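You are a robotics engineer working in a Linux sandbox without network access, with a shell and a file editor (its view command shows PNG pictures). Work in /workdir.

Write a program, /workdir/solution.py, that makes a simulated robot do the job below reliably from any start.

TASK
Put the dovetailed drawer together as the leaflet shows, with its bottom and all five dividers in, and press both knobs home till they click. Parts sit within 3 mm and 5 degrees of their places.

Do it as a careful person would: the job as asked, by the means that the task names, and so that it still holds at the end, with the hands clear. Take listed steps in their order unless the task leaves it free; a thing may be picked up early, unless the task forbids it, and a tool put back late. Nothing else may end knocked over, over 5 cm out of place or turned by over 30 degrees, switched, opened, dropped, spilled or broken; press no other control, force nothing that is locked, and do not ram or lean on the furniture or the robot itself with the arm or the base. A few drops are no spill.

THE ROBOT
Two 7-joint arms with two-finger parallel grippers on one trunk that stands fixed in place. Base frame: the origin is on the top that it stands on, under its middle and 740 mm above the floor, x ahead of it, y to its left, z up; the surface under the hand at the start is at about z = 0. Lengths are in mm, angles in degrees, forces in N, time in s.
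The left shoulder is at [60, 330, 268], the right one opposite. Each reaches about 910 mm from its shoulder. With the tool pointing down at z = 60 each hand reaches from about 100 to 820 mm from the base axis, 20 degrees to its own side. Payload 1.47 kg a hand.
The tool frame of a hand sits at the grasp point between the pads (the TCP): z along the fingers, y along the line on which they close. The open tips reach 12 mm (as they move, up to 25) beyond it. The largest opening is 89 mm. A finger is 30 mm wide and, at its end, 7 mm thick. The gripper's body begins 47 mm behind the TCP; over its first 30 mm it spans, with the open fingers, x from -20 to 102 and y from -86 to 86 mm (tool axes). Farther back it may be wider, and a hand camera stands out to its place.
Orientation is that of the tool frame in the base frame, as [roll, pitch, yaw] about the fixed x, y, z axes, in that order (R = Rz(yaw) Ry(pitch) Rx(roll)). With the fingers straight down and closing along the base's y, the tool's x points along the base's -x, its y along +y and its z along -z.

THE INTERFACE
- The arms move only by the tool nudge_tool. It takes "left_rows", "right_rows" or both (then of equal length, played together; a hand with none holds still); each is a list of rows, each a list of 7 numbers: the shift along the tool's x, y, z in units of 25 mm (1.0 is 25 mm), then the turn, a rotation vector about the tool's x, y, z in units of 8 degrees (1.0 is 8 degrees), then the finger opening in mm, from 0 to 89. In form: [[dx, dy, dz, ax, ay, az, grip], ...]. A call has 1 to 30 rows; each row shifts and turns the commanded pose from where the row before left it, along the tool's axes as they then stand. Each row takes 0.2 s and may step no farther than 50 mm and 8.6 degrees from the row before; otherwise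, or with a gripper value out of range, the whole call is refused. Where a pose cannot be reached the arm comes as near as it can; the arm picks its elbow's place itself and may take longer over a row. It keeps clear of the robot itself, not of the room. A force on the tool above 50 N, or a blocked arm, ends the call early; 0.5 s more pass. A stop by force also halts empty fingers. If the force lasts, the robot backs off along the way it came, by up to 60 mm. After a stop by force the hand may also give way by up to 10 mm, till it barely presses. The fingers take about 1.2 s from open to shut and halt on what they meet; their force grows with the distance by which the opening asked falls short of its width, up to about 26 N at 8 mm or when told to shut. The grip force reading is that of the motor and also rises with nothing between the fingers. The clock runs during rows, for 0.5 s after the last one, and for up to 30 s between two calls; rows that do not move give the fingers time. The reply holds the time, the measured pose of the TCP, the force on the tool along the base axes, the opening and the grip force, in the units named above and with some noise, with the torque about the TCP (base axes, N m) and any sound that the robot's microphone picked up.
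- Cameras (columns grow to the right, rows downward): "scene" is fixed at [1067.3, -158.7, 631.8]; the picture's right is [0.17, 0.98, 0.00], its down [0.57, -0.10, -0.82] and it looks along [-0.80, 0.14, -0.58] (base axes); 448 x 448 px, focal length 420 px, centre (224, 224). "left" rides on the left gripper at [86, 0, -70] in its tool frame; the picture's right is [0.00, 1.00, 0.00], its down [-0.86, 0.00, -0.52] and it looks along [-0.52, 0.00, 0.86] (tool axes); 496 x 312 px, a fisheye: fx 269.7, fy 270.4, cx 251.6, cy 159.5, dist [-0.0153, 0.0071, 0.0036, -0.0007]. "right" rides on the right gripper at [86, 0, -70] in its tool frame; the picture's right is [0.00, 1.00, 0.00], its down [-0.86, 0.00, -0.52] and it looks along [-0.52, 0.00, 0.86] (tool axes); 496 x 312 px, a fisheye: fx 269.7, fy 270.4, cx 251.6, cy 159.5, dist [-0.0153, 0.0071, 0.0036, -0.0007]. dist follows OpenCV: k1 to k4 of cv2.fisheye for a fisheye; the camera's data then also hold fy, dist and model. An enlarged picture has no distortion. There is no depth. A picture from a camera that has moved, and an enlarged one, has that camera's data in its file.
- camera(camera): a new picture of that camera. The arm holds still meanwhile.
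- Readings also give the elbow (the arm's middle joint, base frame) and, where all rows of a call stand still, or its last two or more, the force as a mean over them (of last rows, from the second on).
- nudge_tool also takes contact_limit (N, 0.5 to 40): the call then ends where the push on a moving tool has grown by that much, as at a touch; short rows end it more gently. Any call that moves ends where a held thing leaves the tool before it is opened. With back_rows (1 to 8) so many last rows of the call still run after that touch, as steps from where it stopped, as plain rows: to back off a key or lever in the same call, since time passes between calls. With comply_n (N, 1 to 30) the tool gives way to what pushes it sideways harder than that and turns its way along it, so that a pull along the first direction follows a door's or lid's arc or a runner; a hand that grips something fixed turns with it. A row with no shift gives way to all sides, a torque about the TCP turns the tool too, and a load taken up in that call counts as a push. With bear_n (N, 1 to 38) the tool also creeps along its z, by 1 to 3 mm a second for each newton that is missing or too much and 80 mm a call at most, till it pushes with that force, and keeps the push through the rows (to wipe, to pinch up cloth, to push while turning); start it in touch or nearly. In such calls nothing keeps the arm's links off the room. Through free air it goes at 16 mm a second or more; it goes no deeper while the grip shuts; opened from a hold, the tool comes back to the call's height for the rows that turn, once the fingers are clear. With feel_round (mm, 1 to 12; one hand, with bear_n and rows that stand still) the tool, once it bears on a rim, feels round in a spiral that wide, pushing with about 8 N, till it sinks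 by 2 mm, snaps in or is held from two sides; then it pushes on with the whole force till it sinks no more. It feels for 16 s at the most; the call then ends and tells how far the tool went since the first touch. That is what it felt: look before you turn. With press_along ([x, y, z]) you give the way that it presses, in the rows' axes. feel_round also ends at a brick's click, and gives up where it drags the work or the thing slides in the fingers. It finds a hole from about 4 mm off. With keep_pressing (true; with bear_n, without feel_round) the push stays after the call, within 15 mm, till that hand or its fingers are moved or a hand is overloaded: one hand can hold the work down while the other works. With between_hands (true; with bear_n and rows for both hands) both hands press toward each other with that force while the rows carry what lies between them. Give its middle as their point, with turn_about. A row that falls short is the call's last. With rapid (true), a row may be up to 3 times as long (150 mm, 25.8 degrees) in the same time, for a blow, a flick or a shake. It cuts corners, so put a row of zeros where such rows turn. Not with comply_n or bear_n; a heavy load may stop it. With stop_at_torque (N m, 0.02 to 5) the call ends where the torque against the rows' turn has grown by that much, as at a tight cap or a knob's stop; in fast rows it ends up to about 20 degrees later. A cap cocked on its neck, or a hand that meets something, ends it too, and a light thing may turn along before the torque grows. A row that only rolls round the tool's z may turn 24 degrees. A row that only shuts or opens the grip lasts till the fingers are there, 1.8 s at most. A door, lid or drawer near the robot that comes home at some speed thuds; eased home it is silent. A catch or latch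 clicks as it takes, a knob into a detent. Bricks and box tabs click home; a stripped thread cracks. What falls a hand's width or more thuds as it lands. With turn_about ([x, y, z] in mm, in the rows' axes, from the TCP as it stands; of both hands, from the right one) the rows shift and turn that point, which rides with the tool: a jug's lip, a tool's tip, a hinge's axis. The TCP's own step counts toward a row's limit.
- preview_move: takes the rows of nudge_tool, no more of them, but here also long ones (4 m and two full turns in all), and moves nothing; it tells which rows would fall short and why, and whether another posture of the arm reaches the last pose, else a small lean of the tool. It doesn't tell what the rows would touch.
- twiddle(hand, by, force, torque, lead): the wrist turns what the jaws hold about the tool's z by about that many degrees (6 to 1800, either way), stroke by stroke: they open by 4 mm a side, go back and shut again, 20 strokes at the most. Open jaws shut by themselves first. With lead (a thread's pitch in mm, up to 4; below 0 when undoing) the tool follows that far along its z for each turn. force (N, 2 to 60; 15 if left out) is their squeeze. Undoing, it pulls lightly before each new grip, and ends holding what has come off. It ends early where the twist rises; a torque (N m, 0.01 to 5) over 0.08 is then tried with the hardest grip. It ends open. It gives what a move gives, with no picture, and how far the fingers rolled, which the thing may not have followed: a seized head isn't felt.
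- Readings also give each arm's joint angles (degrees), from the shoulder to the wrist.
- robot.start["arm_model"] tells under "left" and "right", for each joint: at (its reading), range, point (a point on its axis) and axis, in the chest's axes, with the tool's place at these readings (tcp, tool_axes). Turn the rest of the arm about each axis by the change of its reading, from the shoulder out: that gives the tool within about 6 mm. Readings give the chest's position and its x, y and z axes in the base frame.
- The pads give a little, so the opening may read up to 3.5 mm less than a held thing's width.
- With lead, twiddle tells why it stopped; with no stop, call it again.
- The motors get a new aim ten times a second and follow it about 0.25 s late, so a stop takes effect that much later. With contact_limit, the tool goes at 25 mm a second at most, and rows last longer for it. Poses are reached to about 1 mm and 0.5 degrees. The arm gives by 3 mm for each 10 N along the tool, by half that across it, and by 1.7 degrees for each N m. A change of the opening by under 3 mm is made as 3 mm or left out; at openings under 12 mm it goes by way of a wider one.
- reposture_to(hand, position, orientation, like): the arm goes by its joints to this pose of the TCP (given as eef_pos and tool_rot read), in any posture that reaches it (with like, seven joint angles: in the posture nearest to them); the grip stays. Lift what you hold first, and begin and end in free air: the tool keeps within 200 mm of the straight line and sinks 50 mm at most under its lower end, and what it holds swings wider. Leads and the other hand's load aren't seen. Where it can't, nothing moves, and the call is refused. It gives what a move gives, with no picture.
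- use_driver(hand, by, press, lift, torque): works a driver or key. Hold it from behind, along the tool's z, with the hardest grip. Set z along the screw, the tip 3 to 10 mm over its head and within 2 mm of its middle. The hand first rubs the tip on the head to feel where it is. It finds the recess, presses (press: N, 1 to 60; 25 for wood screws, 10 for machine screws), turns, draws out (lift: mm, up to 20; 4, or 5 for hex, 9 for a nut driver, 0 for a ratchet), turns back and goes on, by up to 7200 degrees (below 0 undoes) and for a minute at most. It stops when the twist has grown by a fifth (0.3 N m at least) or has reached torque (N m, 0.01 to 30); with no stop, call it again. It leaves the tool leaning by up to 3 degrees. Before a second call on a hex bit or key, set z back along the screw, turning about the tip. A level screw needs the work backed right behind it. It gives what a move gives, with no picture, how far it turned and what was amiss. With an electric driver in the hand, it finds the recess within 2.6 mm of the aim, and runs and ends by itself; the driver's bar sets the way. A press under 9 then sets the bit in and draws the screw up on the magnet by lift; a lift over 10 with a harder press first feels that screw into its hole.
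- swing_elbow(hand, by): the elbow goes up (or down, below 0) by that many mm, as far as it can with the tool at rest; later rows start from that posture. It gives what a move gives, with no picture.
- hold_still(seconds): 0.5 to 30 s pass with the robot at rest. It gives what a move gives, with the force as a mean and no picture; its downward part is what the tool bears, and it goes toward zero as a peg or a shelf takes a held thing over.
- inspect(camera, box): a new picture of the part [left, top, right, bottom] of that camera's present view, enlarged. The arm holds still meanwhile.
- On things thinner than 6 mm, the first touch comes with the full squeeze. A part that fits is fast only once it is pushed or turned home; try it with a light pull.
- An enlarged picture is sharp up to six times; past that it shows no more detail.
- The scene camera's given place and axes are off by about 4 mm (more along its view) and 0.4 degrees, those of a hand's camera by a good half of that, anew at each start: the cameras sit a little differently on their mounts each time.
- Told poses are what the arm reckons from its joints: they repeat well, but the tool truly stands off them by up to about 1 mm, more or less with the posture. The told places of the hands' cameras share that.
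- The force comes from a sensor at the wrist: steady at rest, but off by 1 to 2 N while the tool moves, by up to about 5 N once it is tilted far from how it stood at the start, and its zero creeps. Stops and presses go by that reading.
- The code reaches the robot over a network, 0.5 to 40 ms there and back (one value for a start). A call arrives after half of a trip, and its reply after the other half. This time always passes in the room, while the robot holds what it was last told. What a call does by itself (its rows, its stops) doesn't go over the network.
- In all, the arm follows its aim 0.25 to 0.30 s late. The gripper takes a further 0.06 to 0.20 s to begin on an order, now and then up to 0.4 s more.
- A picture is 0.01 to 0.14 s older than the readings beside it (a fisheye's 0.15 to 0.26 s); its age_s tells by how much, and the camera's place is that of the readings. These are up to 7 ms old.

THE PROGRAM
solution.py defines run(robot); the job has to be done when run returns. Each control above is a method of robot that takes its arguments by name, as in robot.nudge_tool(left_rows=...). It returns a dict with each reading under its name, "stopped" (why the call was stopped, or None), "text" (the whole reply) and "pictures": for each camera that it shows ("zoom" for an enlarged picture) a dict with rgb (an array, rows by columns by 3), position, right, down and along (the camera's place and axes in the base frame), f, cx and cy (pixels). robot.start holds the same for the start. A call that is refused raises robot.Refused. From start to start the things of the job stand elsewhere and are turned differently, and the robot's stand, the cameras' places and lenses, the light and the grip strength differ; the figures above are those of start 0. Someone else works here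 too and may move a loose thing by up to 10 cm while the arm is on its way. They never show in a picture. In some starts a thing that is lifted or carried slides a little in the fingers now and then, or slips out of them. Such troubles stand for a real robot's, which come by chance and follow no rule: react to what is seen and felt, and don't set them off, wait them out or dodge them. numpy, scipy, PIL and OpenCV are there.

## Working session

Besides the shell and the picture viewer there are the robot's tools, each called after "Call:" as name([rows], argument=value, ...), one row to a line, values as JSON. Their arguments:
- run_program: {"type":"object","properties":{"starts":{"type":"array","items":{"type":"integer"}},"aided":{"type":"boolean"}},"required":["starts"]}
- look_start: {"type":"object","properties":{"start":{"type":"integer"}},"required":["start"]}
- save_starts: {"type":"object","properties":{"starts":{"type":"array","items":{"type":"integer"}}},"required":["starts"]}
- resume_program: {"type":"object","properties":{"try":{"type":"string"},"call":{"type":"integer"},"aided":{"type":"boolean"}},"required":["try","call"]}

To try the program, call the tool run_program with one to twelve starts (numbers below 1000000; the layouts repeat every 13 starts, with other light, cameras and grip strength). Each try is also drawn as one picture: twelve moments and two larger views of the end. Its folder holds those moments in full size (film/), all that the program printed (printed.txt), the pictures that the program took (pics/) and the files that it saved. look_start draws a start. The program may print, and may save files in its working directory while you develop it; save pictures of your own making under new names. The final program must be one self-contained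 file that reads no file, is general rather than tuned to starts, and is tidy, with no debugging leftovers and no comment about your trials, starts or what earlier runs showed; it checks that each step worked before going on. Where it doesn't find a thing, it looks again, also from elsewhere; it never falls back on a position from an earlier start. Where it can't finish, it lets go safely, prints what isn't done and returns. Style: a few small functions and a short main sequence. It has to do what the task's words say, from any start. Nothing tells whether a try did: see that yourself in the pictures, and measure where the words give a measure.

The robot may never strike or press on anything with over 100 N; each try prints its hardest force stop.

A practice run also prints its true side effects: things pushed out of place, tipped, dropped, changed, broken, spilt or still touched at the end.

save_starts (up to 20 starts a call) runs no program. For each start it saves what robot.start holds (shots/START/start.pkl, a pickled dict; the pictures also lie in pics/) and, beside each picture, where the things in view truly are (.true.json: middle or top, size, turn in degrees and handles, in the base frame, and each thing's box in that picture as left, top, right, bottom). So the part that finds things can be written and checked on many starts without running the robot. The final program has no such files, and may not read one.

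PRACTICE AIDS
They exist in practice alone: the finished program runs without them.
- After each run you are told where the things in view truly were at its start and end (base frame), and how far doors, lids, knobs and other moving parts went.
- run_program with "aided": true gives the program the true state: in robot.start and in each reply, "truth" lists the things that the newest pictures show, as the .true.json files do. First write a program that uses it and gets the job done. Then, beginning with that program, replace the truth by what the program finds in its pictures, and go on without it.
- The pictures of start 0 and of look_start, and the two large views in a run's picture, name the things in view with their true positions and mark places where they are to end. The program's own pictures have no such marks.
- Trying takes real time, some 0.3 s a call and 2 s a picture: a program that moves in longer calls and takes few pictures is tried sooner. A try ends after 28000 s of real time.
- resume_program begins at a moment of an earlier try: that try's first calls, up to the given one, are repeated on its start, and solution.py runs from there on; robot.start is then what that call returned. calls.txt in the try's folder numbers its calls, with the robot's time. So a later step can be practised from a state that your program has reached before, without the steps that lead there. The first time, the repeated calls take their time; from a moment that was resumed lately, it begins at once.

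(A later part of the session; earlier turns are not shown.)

```bash
cd /workdir && cat src/d_chain.py src/e_arm.py src/f_ground.py src/g_cell.py
```

```text
# ---------------------------------------------------------------- the arms

class Chain:
    """Kinematics of one arm; angles in degrees, any number of postures at once."""

    def __init__(self, model, chest):
        self.range = np.array(model["range"])
        self.zero = np.array(model["at"])
        self.axis = np.array(model["axis"]) / norm(model["axis"], axis=1)[:, None]
        self.point = np.array(model["point"]) + chest
        self.tool = pose(*(model["tcp"] + chest))
        self.tool[:3, :3] = Rotation.from_matrix(np.transpose(model["tool_axes"])).as_matrix()
        M = self.links(np.zeros((1, 7)))[0]
        self.axis = np.einsum("jab,jb->ja", M[:7, :3, :3], self.axis)
        self.point = np.einsum("jab,jb->ja", M[:7, :3, :3], self.point) + M[:7, :3, 3]
        self.tool, self.zero = M[7], np.zeros(7)

    def links(self, q):
        """How each of the seven links has moved from the zero posture, then the tool's pose."""
        a = np.radians(q - self.zero)[..., None, None]
        K = np.cross(np.eye(3), self.axis[:, None, :])
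        S = np.tile(np.eye(4), (len(q), 8, 1, 1))
        S[:, :7, :3, :3] += np.sin(a) * K + (1 - np.cos(a)) * (K @ K)
        S[:, :7, :3, 3] = self.point - np.einsum("njab,jb->nja", S[:, :7, :3, :3], self.point)
        S[:, 7] = self.tool
        for j in range(1, 8):
            S[:, j] = S[:, j - 1] @ S[:, j]
        return S

    def solve(self, T, q, steps=40):
        """Postures near q that put the tool at T, and which of them do."""
        for _ in range(steps):
            M = self.links(q)
            tcp = M[:, 7]
            miss = np.hstack([(T[..., :3, 3] - tcp[:, :3, 3]) / 300,
                              turn_of(T[..., :3, :3] @ tcp[:, :3, :3].transpose(0, 2, 1))])
            size = norm(miss, axis=1)
            axis = np.einsum("njab,jb->nja", M[:, :7, :3, :3], self.axis)
            point = np.einsum("njab,jb->nja", M[:, :7, :3, :3], self.point) + M[:, :7, :3, 3]
            J = np.concatenate([np.cross(axis, tcp[:, None, :3, 3] - point) / 300, axis], axis=2)
            ease = np.radians(np.clip(q, self.range[:, 0] + 12, self.range[:, 1] - 12) - q) * 0.3
            want = miss * np.minimum(1, 0.4 / (size + 1e-9))[:, None] - np.einsum("nja,nj->na", J, ease)
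            gain = np.linalg.solve(J.transpose(0, 2, 1) @ J + 2e-4 * np.eye(6), want[..., None])
            q = np.clip(q + np.degrees((J @ gain)[..., 0] + ease), *self.range.T)
        return q, size < 2e-3

    def seeds(self, T):
        """A spread of elbow-up postures that face T."""
        d = T[:3, 3] - 200 * T[:3, 2] - self.point[0]
        facing = np.degrees(np.arctan2(d[1], d[0])) * self.axis[0, 2]
        return np.array([[facing - swing, -20, swing, 130, roll, 70, wrist] for swing in (-90, -40, 0, 40, 90)
                         for roll in (-70, 0, 70) for wrist in (-120, 0, 120)], float)

    def strain(self, q):
        """How awkward postures are: near a stop, wrist straight, or elbow swung far out."""
        margin = np.minimum(q - self.range[:, 0], self.range[:, 1] - q)
        return ((np.maximum(0, 1 - margin / 20) ** 2).sum(1) * 4 + np.maximum(0, 1 - abs(q[:, 5]) / 25) ** 2 * 2
                + (q[:, 2] / 90) ** 2 + (q[:, 4] / 150) ** 2 + (np.maximum(0, abs(q[:, 1]) - 50) / 40) ** 2)


def tip_reach(opening):
    """How far the fingertips reach beyond the TCP."""
    return np.interp(opening, (25, 40, 60, 89), (25, 24.1, 20.8, 12.4))


def hand_shape(opening):
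    """Balls (x, y, z, radius) and boxes that cover a hand, in its tool frame."""
    y, tip, knuckle = opening / 2, tip_reach(opening), np.interp(opening, (0, 36, 89), (44, 60, 79))
    balls = [(0, 0, -70, 24), (86, 0, -70, 24), (55, 0, -95, 24), (-55, 0, -110, 24)]
    boxes = [((-22, -52, -150), (22, 52, -47))]
    for s in (-1, 1):
        balls += [(x, s * (y + out), tip - z, r) for x in (-10, 0, 10) for out, z, r in ((3.5, 4, 4), (6, 16, 7), (6, 29, 7))]
        balls += [(0, s * (y + 12), tip - 46, 14), (0, s * (y + 26), tip - 63, 14), (0, s * knuckle, -43 - y ** 2 / 73, 12)]
        balls += [(-9, s * 39, -60, 15), (9, s * 39, -60, 15), (0, s * 30, -75, 24), (0, s * 15, -105, 42)]
        boxes += [np.sort([(-17, s * (y - 1.5), tip + 2), (17, s * (y + 10), tip - 42)], 0),
                  np.sort([(-12, s * y, tip - 4), (12, s * (y + 17), -50)], 0)]
    return np.array(balls), np.array(boxes)


def spacing(a, b):
    """All distances between two stacks of point sets."""
    return np.sqrt(abs((a ** 2).sum(2)[:, :, None] - 2 * a @ b.transpose(0, 2, 1) + (b ** 2).sum(2)[:, None]))


class Arm:
    """One arm with its hand and camera: its readings, its moves and what they would run into."""

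    def __init__(self, cell, name):
        start = cell.robot.start
        self.cell, self.name, self.hand = cell, name, Body(name)
        self.held, self.home, self.watching, self.heard, self.refused = None, None, False, "", []
        self.chain = Chain(start["arm_model"][name], np.array(start["chest position"]))
        self.read(start)
        self.aim, self.grip = self.hand.local, min(89, self.opening)
        self.mount = inv(self.hand.local) @ camera_pose(start["pictures"][name])
        self.camera = Body("camera", local=self.mount, parent=self.hand)
        self.camera.table_tones = []
        self.witness = Body("witness", parent=self.camera)  # the camera as it stands for the other arm's reckoning
        _, shoulder, upper, elbow, _, wrist, flange = self.chain.point
        aside, bend = np.array([0, 1.0, 0]), flange - (0, 0, 97)
        tubes = [(0, shoulder * (1, 1, 0.2), shoulder, 62, 4), (1, shoulder + 60 * aside, shoulder + (0, 30, 70), 58, 2),
                 (1, shoulder + (0, 0, 140), upper, 58, 3), (2, upper, elbow, 62, 2), (3, elbow, wrist, 55, 6),
                 (3, elbow + 75 * aside, elbow + (-50, 50, 70), 52, 2), (4, wrist, wrist + 40 * aside, 48, 2),
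                 (5, bend, flange, 50, 3)]
        self.link = np.array([link for link, _, _, _, n in tubes for _ in range(n)])
        self.tubes = np.array([(*p, r) for _, a, b, r, n in tubes for p in np.linspace(a, b, n)])

    def read(self, reply):
        get = lambda key: np.array(reply[f"{self.name}_{key}"])
        self.hand.local = pose(*get("eef_pos"), *get("tool_rot"))
        self.q, self.force, self.opening = get("joint angles"), get("ft_force"), float(get("opening"))
        self.hand.boxes = hand_shape(self.opening)[1]

    @property
    def other(self):
        return next(arm for arm in self.cell.arms if arm is not self)

    def balls(self, q, opening, load=None):
        """Centres and radii of balls that cover the arm in each posture, with the part that it carries."""
        hand = hand_shape(opening)[0]
        if load is not None:
            hand = np.vstack([hand, np.insert(apply(load.local, load.points[::7]), 3, 3, axis=1)])
        balls = np.vstack([self.tubes, hand])
        M = self.chain.links(q)[:, np.r_[self.link, [7] * len(hand)]]
        return np.einsum("nbij,bj->nbi", M[..., :3, :3], balls[:, :3]) + M[..., :3, 3], balls[:, 3]

    def clash(self, q, opening, load=None, bodies=None, other_q=None, margin=0):
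        """How deeply each posture runs into things; 0 where it is clear."""
        centres, radii = self.balls(q, opening, load)
        base, base_radii, centres, radii = centres[:, :6], radii[:6], centres[:, 6:], radii[6:] + margin
        room = np.full(centres.shape[:2], 1e3)
        for body in self.cell.bodies if bodies is None else bodies:
            if body.rides(self.hand) or body is self.other.hand:
                continue
            local = apply(inv(body.world()), centres)
            for low, high in body.boxes:
                out = np.maximum(low - local, local - high)
                room = np.minimum(room, norm(np.maximum(out, 0), axis=2) + np.minimum(out.max(2), 0))
        theirs, sizes = self.other.balls(np.array([self.other.q if other_q is None else other_q]), self.other.opening)
        room = np.minimum(room, (spacing(centres, theirs) - sizes - 10).min(2))
        far = len(self.tubes) - 9
        room[:, far:] = np.minimum(room[:, far:], (spacing(centres[:, far:], base) - base_radii - 20 + margin).min(2))
        return (np.maximum(radii - room, 0) ** 2).sum(1) / 25 + self.cell.ground.risk(centres, radii)

    def plan(self, poses, opening, **scene):
        """The cost and the postures of the best way to lead the tool through these poses."""
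        q, ok = self.chain.solve(poses[0], np.vstack([self.chain.seeds(poses[0]), self.q]))
        if not ok.any():
            return 1e4, None
        q, path, cost = q[ok], [], 0
        steps = [poses[0]] + [T for A, B in zip(poses, poses[1:]) for T in between(A, B, 50, 15)]
        for T in steps:
            q, ok = self.chain.solve(T, q, 6)
            cost = np.maximum(cost, 1e4 * ~ok + self.chain.strain(q) + self.clash(q, opening, **scene))
            path.append(q)
        cost = cost + sum(60 * (abs(q - bad).max(1) < 25) for bad in self.refused)
        best = np.argmin(cost + abs(q - self.q).max(1) / 400)
        return cost[best], np.array(path)[:, best]

    def route(self, goal, attempt):
        """Postures to pass through, straight in the joints, to come to the goal clear of everything."""
        def cost(ways):
            along = np.linspace(0, 1, 12)[:, None]
            q = (ways[:, :-1, None] * (1 - along) + ways[:, 1:, None] * along).reshape(-1, 7)
            clash = self.clash(q, self.opening, self.held, margin=12).reshape(len(ways), -1)
            excess = np.maximum(clash - np.linspace(clash[:, 0], clash[:, -1], clash.shape[1]).T, 0).max(1)
            strain = self.chain.strain(q).reshape(len(ways), -1).mean(1)
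            return excess + strain + norm(np.diff(ways, axis=1), axis=2).sum(1) / 150, excess

        way, rng = np.linspace(self.q, goal, 4), np.random.default_rng(attempt)
        way[1:3] += rng.normal(size=7) * 6 * attempt
        for spread in (15, 30, 20, 50, 10, 30, 10, 20):
            if cost(way[None])[1][0] < 2:
                break
            ways = np.tile(way, (40, 1, 1))
            ways[1:, 1:3] += (rng.normal(size=(39, 1, 7)) + rng.normal(size=(39, 2, 7)) / 2) * spread * rng.random((39, 1, 1))
            ways = np.clip(ways, *self.chain.range.T)
            way = ways[np.argmin(cost(ways)[0])]
        return way[[0, -1]] if np.allclose(way, np.linspace(self.q, goal, 4)) else way

    def swing(self, goal):
        """Go by the joints to a posture; where the robot refuses a leg, try another route in shorter legs."""
        self.watching = False
        for attempt in range(4):
            way, leg = self.route(goal, attempt), 30 if attempt else 70
            if all(self.take_posture(q) for a, b in zip(way, way[1:])
                   for q in np.linspace(a, b, int(abs(b - a).max() // leg) + 2)[1:]):
                return
        self.refused.append(goal)
        raise Trouble(f"the {self.name} arm is refused its way")

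    def take_posture(self, q):
        T = self.chain.links(q[None])[0, 7]
        try:
            reply = self.cell.call("reposture_to", hand=self.name, position=T[:3, 3].tolist(),
                                   orientation=angles_of(T), like=q.tolist())
        except self.cell.robot.Refused:
            return False
        self.aim = self.hand.local if reply["stopped"] else T
        self.check_hold()
        if reply["stopped"]:
            raise Trouble(f"the {self.name} arm was stopped: {reply['stopped']}")
        return True

    def move(self, *poses, step=30, turn=6, grip=None, wait=0, **options):
        """Lead the tool straight through these poses. Returns False if a touch ended the move."""
        self.grip = self.grip if grip is None else grip
        path = [self.aim] + [T for A, B in zip((self.aim, *poses), poses) for T in between(A, B, step, turn)]
        path += path[-1:] * wait
        shifts = [inv(A) @ B for A, B in zip(path, path[1:])]
        rows = [[*(S[:3, 3] / 25).tolist(), *(np.degrees(turn_of(S[:3, :3])) / 8).tolist(), self.grip] for S in shifts]
        for first in range(0, len(rows), 30):
            reply = self.cell.call("nudge_tool", **{f"{self.name}_rows": rows[first:first + 30]}, **options)
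            goal, self.heard = path[min(first + 30, len(rows))], self.heard + str(reply.get("heard", ""))
            stopped = reply["stopped"] or gap(goal, self.hand.local)[0] > 12
            self.aim = self.hand.local if stopped or "bear_n" in options else goal
            self.check_hold()
            if stopped:
                return False
        return True

    def check_hold(self):
        if self.held and self.opening < 1.5:
            part, self.held = self.held, None
            part.attach(None)
            raise Trouble(f"the {part.name} has slipped out of the {self.name} hand")

    def steer(self, T, point=(0, 0, 0), along=(0, 0, 1)):
        """Go to a pose, till a point of the tool is on the line through its place. Returns the offset of the aim."""
        offset = np.zeros(3)
        for _ in range(6):
            self.move(pose(*offset) @ T, step=15, turn=3)
            miss = apply(T, point) - apply(self.hand.local, point)
            if norm(np.cross(miss, along)) < 0.4:
                break
            offset = np.clip(offset + 0.7 * miss, -1.5, 1.5)
        return self.aim @ inv(T)

    def look(self, *spots, camera=None):
        """Views from the hand's camera: the whole picture, and an enlarged one for each (point, width) in it."""
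        def view(picture):
            hands = {self.hand: camera_pose(picture) @ inv(self.mount), self.other.hand: self.other.hand.local}
            return View(picture, camera or self.camera, hands)

        self.cell.call("hold_still", seconds=0.5)
        views = [view(self.cell.robot.camera(camera=self.name)["pictures"][self.name])]
        whole, frame = views[0], np.array(views[0].tones.shape[1::-1])
        for point, width in (spot for spot in spots if whole.inside(whole.project([spot[0]]), -20)[0]):
            half = np.clip(width / 2 * whole.picture["f"] / norm(apply(whole.frame(), point)), 40, frame[1] / 2)
            middle = np.clip(whole.project([point])[0], half, frame - half)
            box = [*(middle - half).tolist(), *(middle + half).tolist()]
            views.append(view(self.cell.robot.inspect(camera=self.name, box=box)["pictures"]["zoom"]))
        return views

    def scan(self):
        """A wide view to search in."""
        balls = [ball for arm in self.cell.arms for ball in zip(arm.balls(arm.q[None], 0)[0][0], arm.tubes[:, 3] - 5)]
        return self.look()[0].prepare([self.cell.stand, self.hand, self.other.hand], balls)


# ---------------------------------------------------------------- the table and what stands on it

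class Ground:
    """How high things may stand over each spot: a place is empty if the table or the floor shows through it."""

    CELL, TALL = 10, 280
    CORNER = np.array([-300, -800, 0])
    SPOTS = np.stack(np.meshgrid(np.arange(-300, 900, 10), np.arange(-800, 800, 10), 0, indexing="ij"), -1)[:, :, 0]

    def __init__(self, room, views=(), known=()):
        self.height = np.full(self.SPOTS.shape[:2], float(self.TALL))
        top, floor = np.zeros((2, *self.height.shape))
        beside = self.under(known, 18)
        for view in views:
            warmth, behind = view.warmth(), view.covered(known, 7)
            clear, known_clear = (ndimage.binary_opening((warmth < 0.11) | mask, iterations=2) for mask in (False, behind))
            for z in (0, 15, 30, 45, 60, 80, 100, 130, 160, 200, 240):
                empty = self.lookup(view, clear + 0.4 * known_clear, z) > np.where(beside, 0.2, 0.7)
                self.height[empty & (self.height > z)] = z
            top += self.lookup(view, (abs(warmth) < 0.15) | behind, 0)
            floor += self.lookup(view, warmth < -0.28, 0)
        self.table = (top > 0.5) & (floor < 0.5)
        solid = np.arange(0, 420, self.CELL) < self.height[..., None]
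        self.field = self.CELL * (ndimage.distance_transform_edt(~solid) - 0.5
                                  - np.minimum(ndimage.distance_transform_edt(solid), 3))
        around = self.SPOTS[ndimage.binary_dilation(ndimage.binary_opening(self.table, iterations=2), iterations=7)]
        outline = cv2.convexHull(((np.vstack([room, around]) - self.CORNER)[:, 1::-1] / self.CELL).astype(np.int32))
        inside = cv2.fillConvexPoly(np.zeros(top.shape, np.uint8), outline, 1) | (floor > 0.5)
        self.walls = self.CELL * (ndimage.distance_transform_edt(inside) - ndimage.distance_transform_edt(1 - inside))

    def under(self, bodies, margin):
        """The spots that lie under these bodies, or no more than the margin beside them."""
        mask = np.zeros(self.height.shape, bool)
        for body in bodies:
            local = apply(inv(body.world()), self.SPOTS + body.world()[:3, 3] * (0, 0, 1))[..., :2]
            for low, high in body.boxes:
                mask |= ((local > low[:2] - margin) & (local < high[:2] + margin)).all(-1)
        return mask

    def lookup(self, view, image, z):
        pixels = view.project((self.SPOTS + (0, 0, z)).reshape(-1, 3)).reshape(*self.height.shape, 2)
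        return sample(image.astype(np.float32), pixels, cv2.BORDER_CONSTANT)

    def at(self, grid, points):
        cells = np.moveaxis((points - self.CORNER) / self.CELL, -1, 0)[:grid.ndim]
        return ndimage.map_coordinates(grid.astype(float, copy=False), cells, order=1, mode="nearest")

    def risk(self, centres, radii):
        """The cost of balls that reach into places not seen to be empty, or to where a wall may be."""
        room = np.minimum(self.at(self.field, centres), self.at(self.walls, centres))
        return (np.maximum(radii - room, 0) ** 2).sum(-1) / 150


HOPELESS = 300


def looking(spot, yaw, dip=90):
    """The pose of an upright camera at the spot that looks along the yaw, so many degrees downward."""
    return pose(*spot, ry=dip - 90, rz=yaw) @ pose(rx=180, rz=-90)


class Cell:
    """The robot and all that it knows of its table."""

    def __init__(self, robot):
        self.robot = robot
        self.arms = [Arm(self, "left"), Arm(self, "right")]
        self.stand = Body("stand", boxes=[((-70, -44, 0), (80, 44, 130)), ((-22, -22, 0), (22, 22, 900))])
        self.top = Body("table", boxes=[((-2000, -2000, -100), (2000, 2000, -1))])
        self.parts, self.views, self.close_views = [], [], []
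        ring = np.array([(np.cos(a), np.sin(a), 0) for a in np.arange(12) * np.pi / 6])
        self.room = np.vstack([centre + radius * ring for arm in self.arms for centre, radius in
                               ((arm.chain.point[0], 200), (arm.aim[:3, 3], 130), (arm.chain.point[0] + (300, 0, 0), 130))])
        self.ground = Ground(self.room)
        for arm in self.arms:
            arm.home = arm.plan([pose(*(arm.chain.point[0] * (1, 1, 0) + (290, 0, 400))) @ DOWN], 89, other_q=np.zeros(7))[1][0]

    @property
    def bodies(self):
        return self.parts + [self.stand, self.top] + [arm.hand for arm in self.arms]

    def call(self, tool, **arguments):
        reply = getattr(self.robot, tool)(**arguments)
        for arm in self.arms:
            arm.read(reply)
        return reply

    def rest(self, arm):
        if abs(arm.q - arm.home).max() > 5:
            arm.swing(arm.home)

    def go(self, arm, poses, opening, alone=True):
        """Swing an arm to the last of these poses, in a posture from which it can go back through them all."""
        if alone and not arm.other.held:
            self.rest(arm.other)
        cost, path = arm.plan(poses, opening)
        if cost > HOPELESS:
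            raise Trouble(f"the {arm.name} arm finds no clear way")
        arm.swing(path[-1])

    def gaze(self, arms, target, yaws, dips):
        """Bring the camera of one of these arms to look at a point, best along these yaws. Returns that arm, or None."""
        best = 15, None, None
        for off, dip, distance, roll in product((0, 25, -25, 50, -50), dips, (260, 340), (180, 0)):
            loss = abs(off) / 15 + (dip != dips[0]) + (distance - 260) / 60
            for arm, yaw in product(arms, yaws) if loss + 1 < best[0] else ():
                camera = looking(target, yaw + off, dip) @ pose(z=-distance, rz=roll) @ pose(rx=-8)
                cost, path = arm.plan([camera @ inv(arm.mount)], 0, margin=20, other_q=None if arm.other.held else arm.other.home)
                best = min(best, (cost + loss, arm, path), key=lambda entry: entry[0])
        _, arm, path = best
        if arm:
            if not arm.other.held:
                self.rest(arm.other)
            arm.move(grip=0, wait=1)
            arm.swing(path[0])
        return arm

    def watch(self, arm, target, yaws):
        """Let the other hand's camera look on from the side at a point where this arm is about to work."""
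        if self.gaze([arm.other], target, yaws, (30, 45)):
            arm.other.watching, arm.other.witness.local = True, np.eye(4)

    def survey(self):
        """Look down on the table from a net of places, going outward as far as the table is seen to go."""
        spots = [np.array([x, y, 450.0]) for x in (130, 330, 530) for y in range(-600, 700, 200)]
        self.views, self.close_views, near = [], [], np.indices((15, 15, 1)).reshape(3, -1).T * 10 - (70, 70, 0)
        for arm in sorted(self.arms, key=lambda a: a.aim[2, 3]):
            arm.move(pose(z=max(0, 340 - arm.aim[2, 3])) @ arm.aim, grip=89, wait=1)
            self.views.append(arm.scan())
        self.rest(self.arms[1])
        for arm, side in zip(self.arms, (1, -1)):
            mine = [s for s in spots if s[1] * side >= 0 and norm(s[:2]) > 150]
            while True:
                self.ground = Ground(self.room, self.views, self.parts)
                ready = [s for s in mine if self.ground.at(self.ground.table, s + near).mean() > 0.25]
                if not ready:
                    break
                spot = min(ready, key=lambda s: norm(s - arm.camera.world()[:3, 3]))
                mine = [s for s in mine if s is not spot]
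                facing = np.degrees(np.arctan2(*(spot - arm.chain.point[0])[1::-1]))
                plans = [arm.plan([looking(spot, facing + yaw) @ inv(arm.mount)], 89) for yaw in (0, 60, -60, 180)]
                cost, path = min(plans, key=lambda plan: plan[0])
                if cost < 12:
                    arm.swing(path[0])
                    self.views.append(arm.scan())
            self.rest(arm)
```

```bash
cd /workdir && cat src/h_find.py src/i_job.py src/j_hands.py
```

```text
# ---------------------------------------------------------------- finding the parts

SURE = 0.5  # the share of its edges that has to be seen of a part
LOST = pose(x=-3000)
PITCH = 3
SPOTS = np.stack(np.meshgrid(np.arange(-150, 800, PITCH), np.arange(-650, 750, PITCH), 0, indexing="ij"), -1)[:, :, 0]


def ends(part, height=1, T=None):
    """Spots for enlarged pictures of the part's ends, at this share of its height."""
    T = part.world() if T is None else T
    if part.name == "knob":
        return [(apply(T, (15, 0, 0)), 60)]
    length, _, top = part.size
    return [(point, 60) for point in apply(T, [(x, 0, top * height) for x in (15 - length / 2, length / 2 - 15)])]


def wood_at(views, z, known):
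    """A map of where wood is at the height z: there it shows in nearly all the views."""
    total, worst, count = np.zeros((3, *SPOTS.shape[:2]), np.float32)
    for view in views:
        wood = np.maximum(np.clip((view.warmth() - 0.12) / 0.3, 0, 1), view.picture["rgb"][..., 0] > 250)
        pixels = view.project((SPOTS + (0, 0, z)).reshape(-1, 3)).reshape(*total.shape, 2)
        value = sample(wood.astype(np.float32), pixels)
        steep = norm(SPOTS - view.picture["position"], axis=2) < 1.6 * view.picture["position"][2]
        seen = view.inside(pixels) & steep & ~np.isnan(value)
        doubt = np.where(seen, (1 - value) ** 2, 0)
        total, worst, count = total + doubt, np.maximum(worst, doubt), count + seen
    wood = np.clip(1 - (total - 0.5 * worst * (count > 4)) / np.sqrt(count + 1) * 2, 0, 1) * np.minimum(count / 2, 1)
    for part in known:
        local = apply(inv(part.world()), SPOTS + (0, 0, z))
        for low, high in part.boxes:
            wood[((local > low - 6) & (local < high + 6)).all(-1)] = 0
    return wood


def bars(wood, length, width, count):
    """Poses of the strips in the map that are most like a lone bar of this size."""
    reach = int(np.hypot(length, width) / 2 / PITCH) + 10
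    cells = np.moveaxis(np.indices((2 * reach + 1, 2 * reach + 1, 1))[..., 0] - reach, 0, -1) * PITCH
    scores, half = [], np.array([length, width]) / 2
    for yaw in range(0, 180, 3):
        x, y = (abs(apply(pose(rz=-yaw), cells)[..., :2]) - half).transpose(2, 0, 1)
        zones = ((x < -4) & (y < -1), 1), ((x < 0) & (abs(y - 12) < 3), -0.7), ((abs(x - 14) < 9) & (y < -1), -0.4)
        scores.append(cv2.filter2D(wood, -1, sum(zone * weight / zone.sum() for zone, weight in zones)))
    best, yaws, found = np.max(scores, 0), np.argmax(scores, 0) * 3, []
    while len(found) < count and best.max() > 0.25:
        peak = np.unravel_index(np.argmax(best), best.shape)
        found.append(pose(*SPOTS[peak], rz=yaws[peak]))
        best[(abs(apply(inv(found[-1]), SPOTS)[..., :2]) < half + (0, 9)).all(-1)] = 0
    return found


def blobs(wood, count):
    """Poses of the patches in the map that are most like a lone thing of a knob's size."""
    score = ndimage.gaussian_filter(wood, 6 / PITCH) - 1.5 * ndimage.gaussian_filter(wood, 20 / PITCH)
    peaks = (score == ndimage.maximum_filter(score, 9)) & (score > 0.08)
    return [pose(*spot) for spot in SPOTS[peaks][np.argsort(-score[peaks])[:count]]]


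def rests(part, fallen):
    """The ways in which the part may rest, as (pose, a height at which it shows as a bar, that bar's width)."""
    _, thickness, height = part.size
    if fallen:
        return [(pose(0, side * height / 2, thickness / 2, rx=side * 90), thickness, height) for side in (1, -1)]
    if part.name == "bottom":
        return [(pose(z=12 + height, rx=180), height, 10)]
    return [(pose(z=12), height, 10) if thickness < 6 else (np.eye(4), height - 12, 10)]


def guesses(cell, views, part, fallen):
    """Where the part may be by the wood in the views, each as (level place, its pose on that place)."""
    known = [p for p in cell.parts if not p.rides(part)]
    if part.name == "knob":
        return [(T @ pose(rz=yaw), Knob.LYING) for T in blobs(wood_at(views, 12, known), 8) for yaw in range(0, 360, 45)]
    lead = next((p for p in cell.parts if p.parent is part), part)
    middle = apply(lead.local, lead.middle)
    ways = rests(part, fallen) if lead is part else [(pose(y=-middle[1]), middle[2] + lead.size[2] / 2 - 12, 10)]
    return [(T @ pose(rz=flip), rest) for rest, z, width in ways
            for T in bars(wood_at(views, z, known), lead.size[0], width, 5) for flip in (0, 180)]


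Trial = namedtuple("Trial", "part local pivot share weight", defaults=[0, 0])


def try_out(cell, views, trial, search, rise=0):
    """Fit a part that is not yet found from a trial pose; rise is how unsure its height is."""
    part = trial.part
    part.local, part.pivot = trial.local, trial.pivot
    near = sorted(views, key=lambda view: norm(view.picture["position"] - trial.local[:3, 3]))[:8]
    unsure = (4, 4, rise, 0, 0, 15) if part.name == "knob" else (5, 4, rise, 0, 0, 2)
    found = np.hstack(list(fit(near, cell.bodies, {part: unsure}, search).values()))
    local, part.local = raised(part.local, trial.local[2, 3] - part.local[2, 3]), LOST
    return trial._replace(local=local, share=share(found), weight=weight(found))


def locate(cell, parts, fallen=False, hunches=()):
    """Find these like parts in the wide views, and make sure of each from close by."""
    places = guesses(cell, cell.views, parts[0], fallen)
    trials = [Trial(part, T @ rest, rest) for part in parts for T, rest in places] + list(hunches)
    trials = [try_out(cell, cell.views, trial, 10) for trial in trials]
    for _ in range(3 + 2 * len(parts)):
        trials = [t for t in trials if t.part.local is LOST]
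        best = max(trials, key=lambda t: t.share, default=None)
        if best is None or best.share < 0.25:
            break
        middle, yaw = apply(best.local, best.part.middle), yaw_of(best.local)
        here = [t for t in trials if norm(apply(t.local, t.part.middle) - middle) < 30]
        trials = [t for t in trials if not any(t is h for h in here)]
        arm = cell.gaze(cell.arms, middle, (yaw + 90, yaw - 90), (75, 55))
        close = arm.look(*ends(best.part, T=best.local)) if arm else cell.views
        results = sorted((try_out(cell, close, t, 6, 3) for t in here), key=lambda t: -t.weight)
        results += [try_out(cell, close, results[0]._replace(part=p), 4, 3) for p in parts if p.local is LOST]
        print("LOCATE", best.part.name, middle[:2], round(best.share, 2), [f"{t.part.name[0]} {t.share:.2f} {t.weight:.0f}" for t in results[:3] + results[len(here):]])
        best = max(results, key=lambda t: t.weight)
        if best.share > (0.7 if best.part.name == "knob" else 0.6):
            best.part.local, best.part.pivot = best.local, best.pivot
            cell.close_views += close if arm else []


def calibrate(cell, boards):
    """Find how the cameras truly sit on the hands, from the same boards seen from many places."""
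    free = {board: (2, 2, 0, 0, 0, 1) for board in boards if board.parent is None and board.local is not LOST}
    if free:
        free.update({arm.camera: (2.5, 2.5, 5, 0.3, 0.3, 0.3) for arm in cell.arms})
        fit(cell.views + cell.close_views, cell.bodies, free, 6)


# ---------------------------------------------------------------- the drawer and where to build it

TILT = 40


class Kit:
    """The parts of the drawer, each with its seat in the drawer."""

    def __init__(self):
        self.drawer = Body("drawer", (232, 18, 62), local=LOST)
        self.front, self.back = make_front(), make_back()
        self.sides = [make_side("left side", -1), make_side("right side", 1)]
        self.rack, (self.bottom, *self.dividers) = make_rack()
        self.knobs = [Knob(), Knob()]
        self.boards = [self.front, *self.sides, self.back]
        self.parts = self.boards + [self.rack, self.bottom] + self.dividers + self.knobs
        seats = [pose(y=-9)] + [pose(x, SIDE_Y, rz=90) for x in (-SIDE_X, SIDE_X)] + [pose(0, BACK_Y, 12), None]
        seats += [pose(0, 0, 10, rx=-90)] + [pose(0, y, 12) for y in LONG_Y]
        seats += [pose(SHORT_X[k], np.mean(LONG_Y), 12, rz=90) for k in (1, 0, 2)]
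        seats += [pose(x, -35.5, HOLE_Z, rz=90) for x in (-HOLE_X, HOLE_X)]
        for part, seat in zip(self.parts, seats):
            part.seat = seat
            part.local = LOST if part.parent is None else part.local


def grasps(part):
    """Tool poses on the part with which it can be set in; the end of a board that lies under the camera stays in view."""
    if part.name == "knob":
        return holds(part)[:1]
    length, _, height = part.size
    shift = 0 if part.name == "front" else max(0, length / 2 - 76)
    depth = {"front": 31, "long divider": 18, "short divider": 18}.get(part.name, 22)
    flips = (0,) if "side" in part.name else (0, 180)
    return [pose(rz=flip) @ pose(-shift, 0, height + 25 - depth) @ DOWN for flip in flips]


def holds(part):
    """Tool poses on the part with which it can be taken from above, as it now stands or lies."""
    if part.name == "knob":
        return [inv(Knob.LYING) @ pose(z=12.9, ry=lean, rz=flip) @ pose(shift, 0, height) @ DOWN for flip in (0, 180)
                for lean, shift, height in ((0, -3, 14.6), (25, -8, 16), (-25, 8, 16), (45, -8, 16), (-45, 8, 16))]
    length, thickness, height = part.size
    found = grasps(part) + [pose(z=height, rx=180) @ grasp for grasp in grasps(part)]
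    for end, face, flip in product((-1, 1), (90, -90), (0, 180)) if height < 80 else ():
        over = max(tip_reach(height) + 0.7 - thickness / 2, 18)
        found.append(pose(end * (length / 2 - 18), 0, height / 2, rx=face) @ pose(z=over, rz=flip) @ DOWN)
    return [hold for hold in found if (part.world() @ hold)[2, 2] < -0.68]


def span(part, hold):
    """The part's width between the fingers."""
    return part.size[1 if abs(hold[1, 1]) > 0.7 else 2]


def seats(part):
    """The poses in the drawer that are equally right for the part."""
    alike = part.name not in ("front", "left side", "right side", "knob")
    return [part.seat, part.seat @ pose(rz=180)] if alike else [part.seat]


def tilted(site, angle):
    """The drawer's pose when it is tipped over the outer lower edge of its front."""
    return site @ pose(y=-18) @ pose(rx=angle) @ pose(y=18)


def backing(x):
    """The pose of the shut fingers that stand behind the back."""
    return pose(x, BACK_Y + 22, 43, rz=-90) @ DOWN


def pressing(knob, before):
    """The pose of the shut fingers that stand so far before the head of a seated knob."""
    return knob.seat @ pose(-24.5 - before, 0, 12) @ DOWN


def way_in(site, part, seat, grasp):
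    """The tool's poses from the part's seat outward."""
    if part.name == "bottom":
        return [tilted(site, TILT) @ pose(y=y) @ seat @ grasp for y in (0, 160)] + [
            tilted(site, TILT) @ pose(0, 175, 50) @ seat @ grasp]
    T = site @ seat @ grasp
    if part.name == "knob":
        out = site @ pose(y=-25) @ seat @ grasp
        return [T, out, raised(out, 110)]
    return [T, raised(T, 130)]


def way_up(part, hold):
    """The tool's poses from a hold to where it is free of the part, and the opening for that way."""
    T = part.world() @ hold
    return [T, T @ pose(z=-40 if part.name == "bottom" else -130)], span(part, hold) + (12 if part.name == "knob" else 18)


def helping(site, part, kit):
    """The ways in which the other hand can hold the drawer meanwhile, each as (poses, opening)."""
    if part.name == "bottom":
        holds = [kit.front.seat @ grasp for grasp in grasps(kit.front)]
        return [([tilted(site, TILT) @ T, site @ T, raised(site @ T, 130)], 36) for T in holds]
    if part.name == "knob":
        T = site @ backing(part.seat[0, 3])
        return [([T, raised(T, 130)], 0)]
    return []


def ways_to_pick(cell, part, bodies):
    """The usable holds of the part where it is, as (cost, arm, hold)."""
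    others = [b for b in bodies if b is not part]
    picks = [(arm.plan(*way_up(part, hold), bodies=others, other_q=arm.other.home)[0], arm, hold)
             for arm in cell.arms for hold in holds(part)]
    return sorted((pick for pick in picks if pick[0] < HOPELESS), key=lambda pick: pick[0])


Way = namedtuple("Way", "cost picker hold arm grasp seat aid", defaults=[None] * 6)


def best_way(cell, kit, site, part, bodies, picks):
    """The cheapest way to bring the part to its seat; where the picker's hold won't do, the other hand takes over."""
    best = Way(HOPELESS)
    for (pick_cost, picker, hold), grasp in product(picks, grasps(part)):
        direct = np.less(gap(hold, grasp), (25, 12)).all()
        if pick_cost + 2 > best.cost or not direct and (part.name == "knob" or hold[:3, 2] @ grasp[:3, 2] > 0.5):
            continue
        arm = picker if direct else picker.other
        aids = [(*arm.other.plan(poses, opening, bodies=bodies, other_q=arm.home), poses)
                for poses, opening in helping(site, part, kit)] or [(0, [arm.other.home], None)]
        aid_cost, aid_path, aid = min(aids, key=lambda a: a[0])
        for seat in seats(part) if pick_cost + aid_cost < best.cost else ():
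            cost, _ = arm.plan(way_in(site, part, seat, grasp), part.size[1] + 6, bodies=bodies, other_q=aid_path[0])
            best = min(best, Way(pick_cost + aid_cost + cost, picker, hold, arm, grasp, seat, aid), key=lambda w: w.cost)
    return best


def free_room(cell, bodies):
    """A map of the distance to the table's edge, or to the nearest thing on it."""
    ground = cell.ground
    free = ground.table & (ground.height < 20) & ~ground.under(bodies, 5)
    return ground.CELL * (ndimage.distance_transform_edt(free) - ndimage.distance_transform_edt(~free))


def choose_site(cell, kit):
    """A free place for the drawer at which the arms can do every step."""
    fixed = [cell.stand, cell.top, kit.rack]
    standing = [p for p in kit.parts if p is not kit.front and p not in kit.knobs]
    patch = lambda xs, ys: np.array([(x, y, 0) for x in xs for y in ys], float)
    foot, ahead = patch(np.linspace(-112, 112, 9), np.linspace(-18, 146, 7)), patch((-70, -35, 0, 35, 70), (-70, -45, 165))
    now, later = free_room(cell, standing), free_room(cell, [kit.rack])
    middles, ranked = patch(range(100, 600, 20), range(-400, 420, 20)), []
    for yaw in range(0, 360, 15):
        turn = pose(rz=yaw) @ pose(y=-64)
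        room = cell.ground.at(now, middles[:, None] + apply(turn, foot)).min(1)
        spare = cell.ground.at(later, middles[:, None] + apply(turn, ahead)).min(1)
        knobs = sum((abs(apply(inv(turn), k.world()[:3, 3] - middles)[:, :2] - (0, 45)) < (145, 135)).all(1) for k in kit.knobs)
        wrists = [middles[:, None] + apply(turn, [(0, -s * 250 + 100, 0)]) for s in (1, -1)]
        reach = [[abs(norm(w[:, 0, :2] - arm.chain.point[0, :2], axis=1) - 330) for arm in cell.arms] for w in wrists]
        strain = np.minimum(reach[0][0] + reach[1][1], reach[0][1] + reach[1][0])
        cost = np.maximum(35 - room, 0) / 4 + np.maximum(15 - spare, 0) / 5 + 2 * knobs + strain / 80
        ranked += [(c, pose(*m) @ turn) for c, m in zip(cost[room > 10], middles[room > 10])]
    checks = [kit.bottom, kit.knobs[0], kit.knobs[1], *kit.sides, kit.back, kit.dividers[0], kit.dividers[-1], kit.front]
    scene = {p: fixed + (standing if p in kit.boards[:3] else kit.dividers if p is kit.bottom else []) for p in checks}
    picks = {p: ways_to_pick(cell, p, fixed) for p in checks if p not in kit.knobs}
    picks.update({k: [(0, arm, grasps(k)[0]) for arm in cell.arms] for k in kit.knobs})
    best, tried = (np.inf, None), []
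    for cost, site in sorted(ranked, key=lambda entry: entry[0]):
        if len(tried) == 14 or cost + 8 > best[0]:
            break
        if all(gap(site, T)[0] > 50 or gap(site, T)[1] > 25 for T in tried):
            tried.append(site)
            for part in checks:
                if cost < best[0] and picks[part]:
                    others = [b for b in scene[part] if b is not part]
                    cost += best_way(cell, kit, site, part, others, picks[part]).cost - picks[part][0][0]
            best = min(best, (cost, site), key=lambda entry: entry[0])
    if best[1] is None:
        raise Trouble("there is no room to build the drawer")
    return best[1]


def take_stock(cell, kit):
    """Survey the table, and find the drawer and every part that is not in it."""
    holders = [body for body in (kit.drawer, kit.rack) if any(part.parent is body for part in kit.parts)]
    groups = [[body] for body in holders] + [[kit.front], [kit.back], kit.sides, [kit.bottom], kit.dividers[:2],
                                             kit.dividers[2:], kit.knobs]
    groups = [loose for group in groups if (loose := [part for part in group if part.parent is None])]
    hunches = [Trial(part, part.local, part.pivot) for group in groups for part in group if part.local is not LOST]
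    for hunch in hunches:
        hunch.part.local = LOST
    cell.parts = kit.parts
    cell.survey()
    for fallen, group in product((False, True), groups):
        lost = [part for part in group if part.local is LOST]
        if lost:
            locate(cell, lost, fallen, [hunch for hunch in hunches if hunch.part in lost])
            if lost[0] in (kit.front, *kit.sides) and not hunches:
                calibrate(cell, kit.boards + [kit.rack])
    cell.ground = Ground(cell.room, cell.views, kit.parts)


# ---------------------------------------------------------------- handling

def in_hand(part):
    """How unsure the pose of a part between the fingers is."""
    return (1.5, 0.7, 1.5, 0, 4, 2) if part.name == "knob" else (2, 1, 2, 0.3, 1, 0.3)


def spot(arm, part, search):
    """Measure where a loose part stands."""
    unsure = {"knob": (3, 3, 0.7, 0, 0, 10), "bottom": (3, 1.5, 0.7, 3, 0, 1)}.get(part.name, (3, 3, 0.7, 0.3, 0, 1.5))
    before, upright = part.local, part.world()[2, 2]
    if refit(arm.look(*ends(part, (1 + upright) / 2)), arm.cell.bodies, {part: unsure}, search)[part] < SURE:
        part.local = before
        raise Trouble(f"the {part.name} is not where it was")


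def close_on(arm, part, hold):
    """Go the last way in to a hold, and shut the fingers on the part."""
    T = part.world() @ hold
    arm.move(T @ pose(z=-30))
    if not arm.move(T, step=3, contact_limit=5) and gap(T, arm.hand.local)[0] > 3:
        raise Trouble(f"the fingers meet something on their way to the {part.name}")
    offset = arm.steer(T, along=T[:3, 2])
    arm.move(grip=0, wait=1)
    if abs(arm.opening - span(part, hold)) > 3.5:
        raise Trouble(f"the fingers have missed the {part.name}")
    return offset


def take(arm, part):
    """Note that the part is now between the fingers, which have centred it."""
    part.attach(arm.hand)
    across = part.local[:3, 1 + np.argmax(abs(part.local[1, 1:3]))]
    square = np.eye(4)
    square[:3, :3] = Rotation.align_vectors([(0, np.sign(across[1]), 0)], [across])[0].as_matrix()
    part.local = pose(y=-apply(square @ part.local, part.middle)[1]) @ square @ part.local
    part.pivot, arm.held = pose(z=-14) @ part.local, part


def let_go(arm, parent=None):
    part, arm.held = arm.held, None
    part.attach(parent)
    part.pivot = Knob.LYING if part.name == "knob" else pose(72, 0, -10) if "side" in part.name and parent else np.eye(4)
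    arm.move(grip=arm.opening + 12, wait=1)


def pick(arm, part, hold):
    """Take the part and lift it."""
    way, opening = way_up(part, hold)
    arm.move(grip=opening, wait=1)
    arm.cell.go(arm, way, opening)
    spot(arm, part, 8)
    arm.move(part.world() @ hold @ pose(z=-36))
    spot(arm, part, 4)
    close_on(arm, part, hold)
    take(arm, part)
    clear = arm.aim @ inv(way[0]) @ way[1]
    if not (arm.move(arm.aim @ pose(z=-25), step=6) and arm.move(clear)):
        raise Trouble(f"the {part.name} does not come up")


def put_down(arm, goal):
    """Stand the held part on the table."""
    part = arm.held
    grasp = inv(part.local)
    arm.cell.go(arm, [goal @ grasp, raised(goal @ grasp, 130)], part.size[1] + 12)
    refit(arm.look(*ends(part)), arm.cell.bodies, {part: in_hand(part)}, 6)
    T = goal @ inv(part.local)
    arm.move(raised(T, 130), raised(T, 12))
    if arm.move(raised(T, -10), step=1.2, contact_limit=3):
        raise Trouble(f"the {part.name} did not meet the table")
    let_go(arm)
    part.local = goal @ pose(*(inv(goal) @ part.local)[:2, 3])
    arm.move(raised(arm.aim, 130))
    spot(arm, part, 6)


def meeting(giver, grasp):
    """The posture in which the giver best offers its part for this grasp of the other hand."""
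    part, taker, best = giver.held, giver.other, (HOPELESS, None)
    inward = -90 * np.sign(giver.chain.point[0, 1])
    for place, turn, dip, roll in product(((400, 0, 300), (330, 0, 400), (470, 0, 380)), (0, 35, -35), (0, 45), range(0, 360, 90)):
        T = pose(*place, rz=inward + turn) @ pose(ry=90 + dip) @ pose(rz=roll) @ pose(*-(part.local @ grasp)[:3, 3] / 2)
        U = T @ part.local @ grasp
        if best[0] > 3 and U[1, 2] * inward < 0 and U[2, 2] < 0.1:
            cost, path = giver.plan([T, T @ pose(z=-70)], giver.opening + 12, other_q=taker.home)
            if cost < best[0]:
                cost += taker.plan([U, U @ pose(z=-70)], part.size[1] + 18, other_q=path[0])[0]
                best = min(best, (cost, path[0]), key=lambda entry: entry[0])
    if best[1] is None:
        raise Trouble(f"the hands cannot meet with the {part.name}")
    return best[1]


def hand_over(giver, grasp):
    """Pass the held part to the other hand."""
    part, taker, cell = giver.held, giver.other, giver.cell
    giver.swing(meeting(giver, grasp))
    opening = part.size[1] + 18
    taker.move(grip=opening, wait=1)
    cell.go(taker, [part.world() @ grasp @ pose(z=z) for z in (0, -70)], opening)
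    for back, search in ((70, 8), (36, 4)):
        taker.move(part.world() @ grasp @ pose(z=-back))
        refit(taker.look(*ends(part)), cell.bodies, {part: (2, 2, 2, 0.5, 1, 0.5)}, search)
    close_on(taker, part, grasp)
    let_go(giver)
    take(taker, part)
    giver.move(giver.aim @ pose(z=-70))
```

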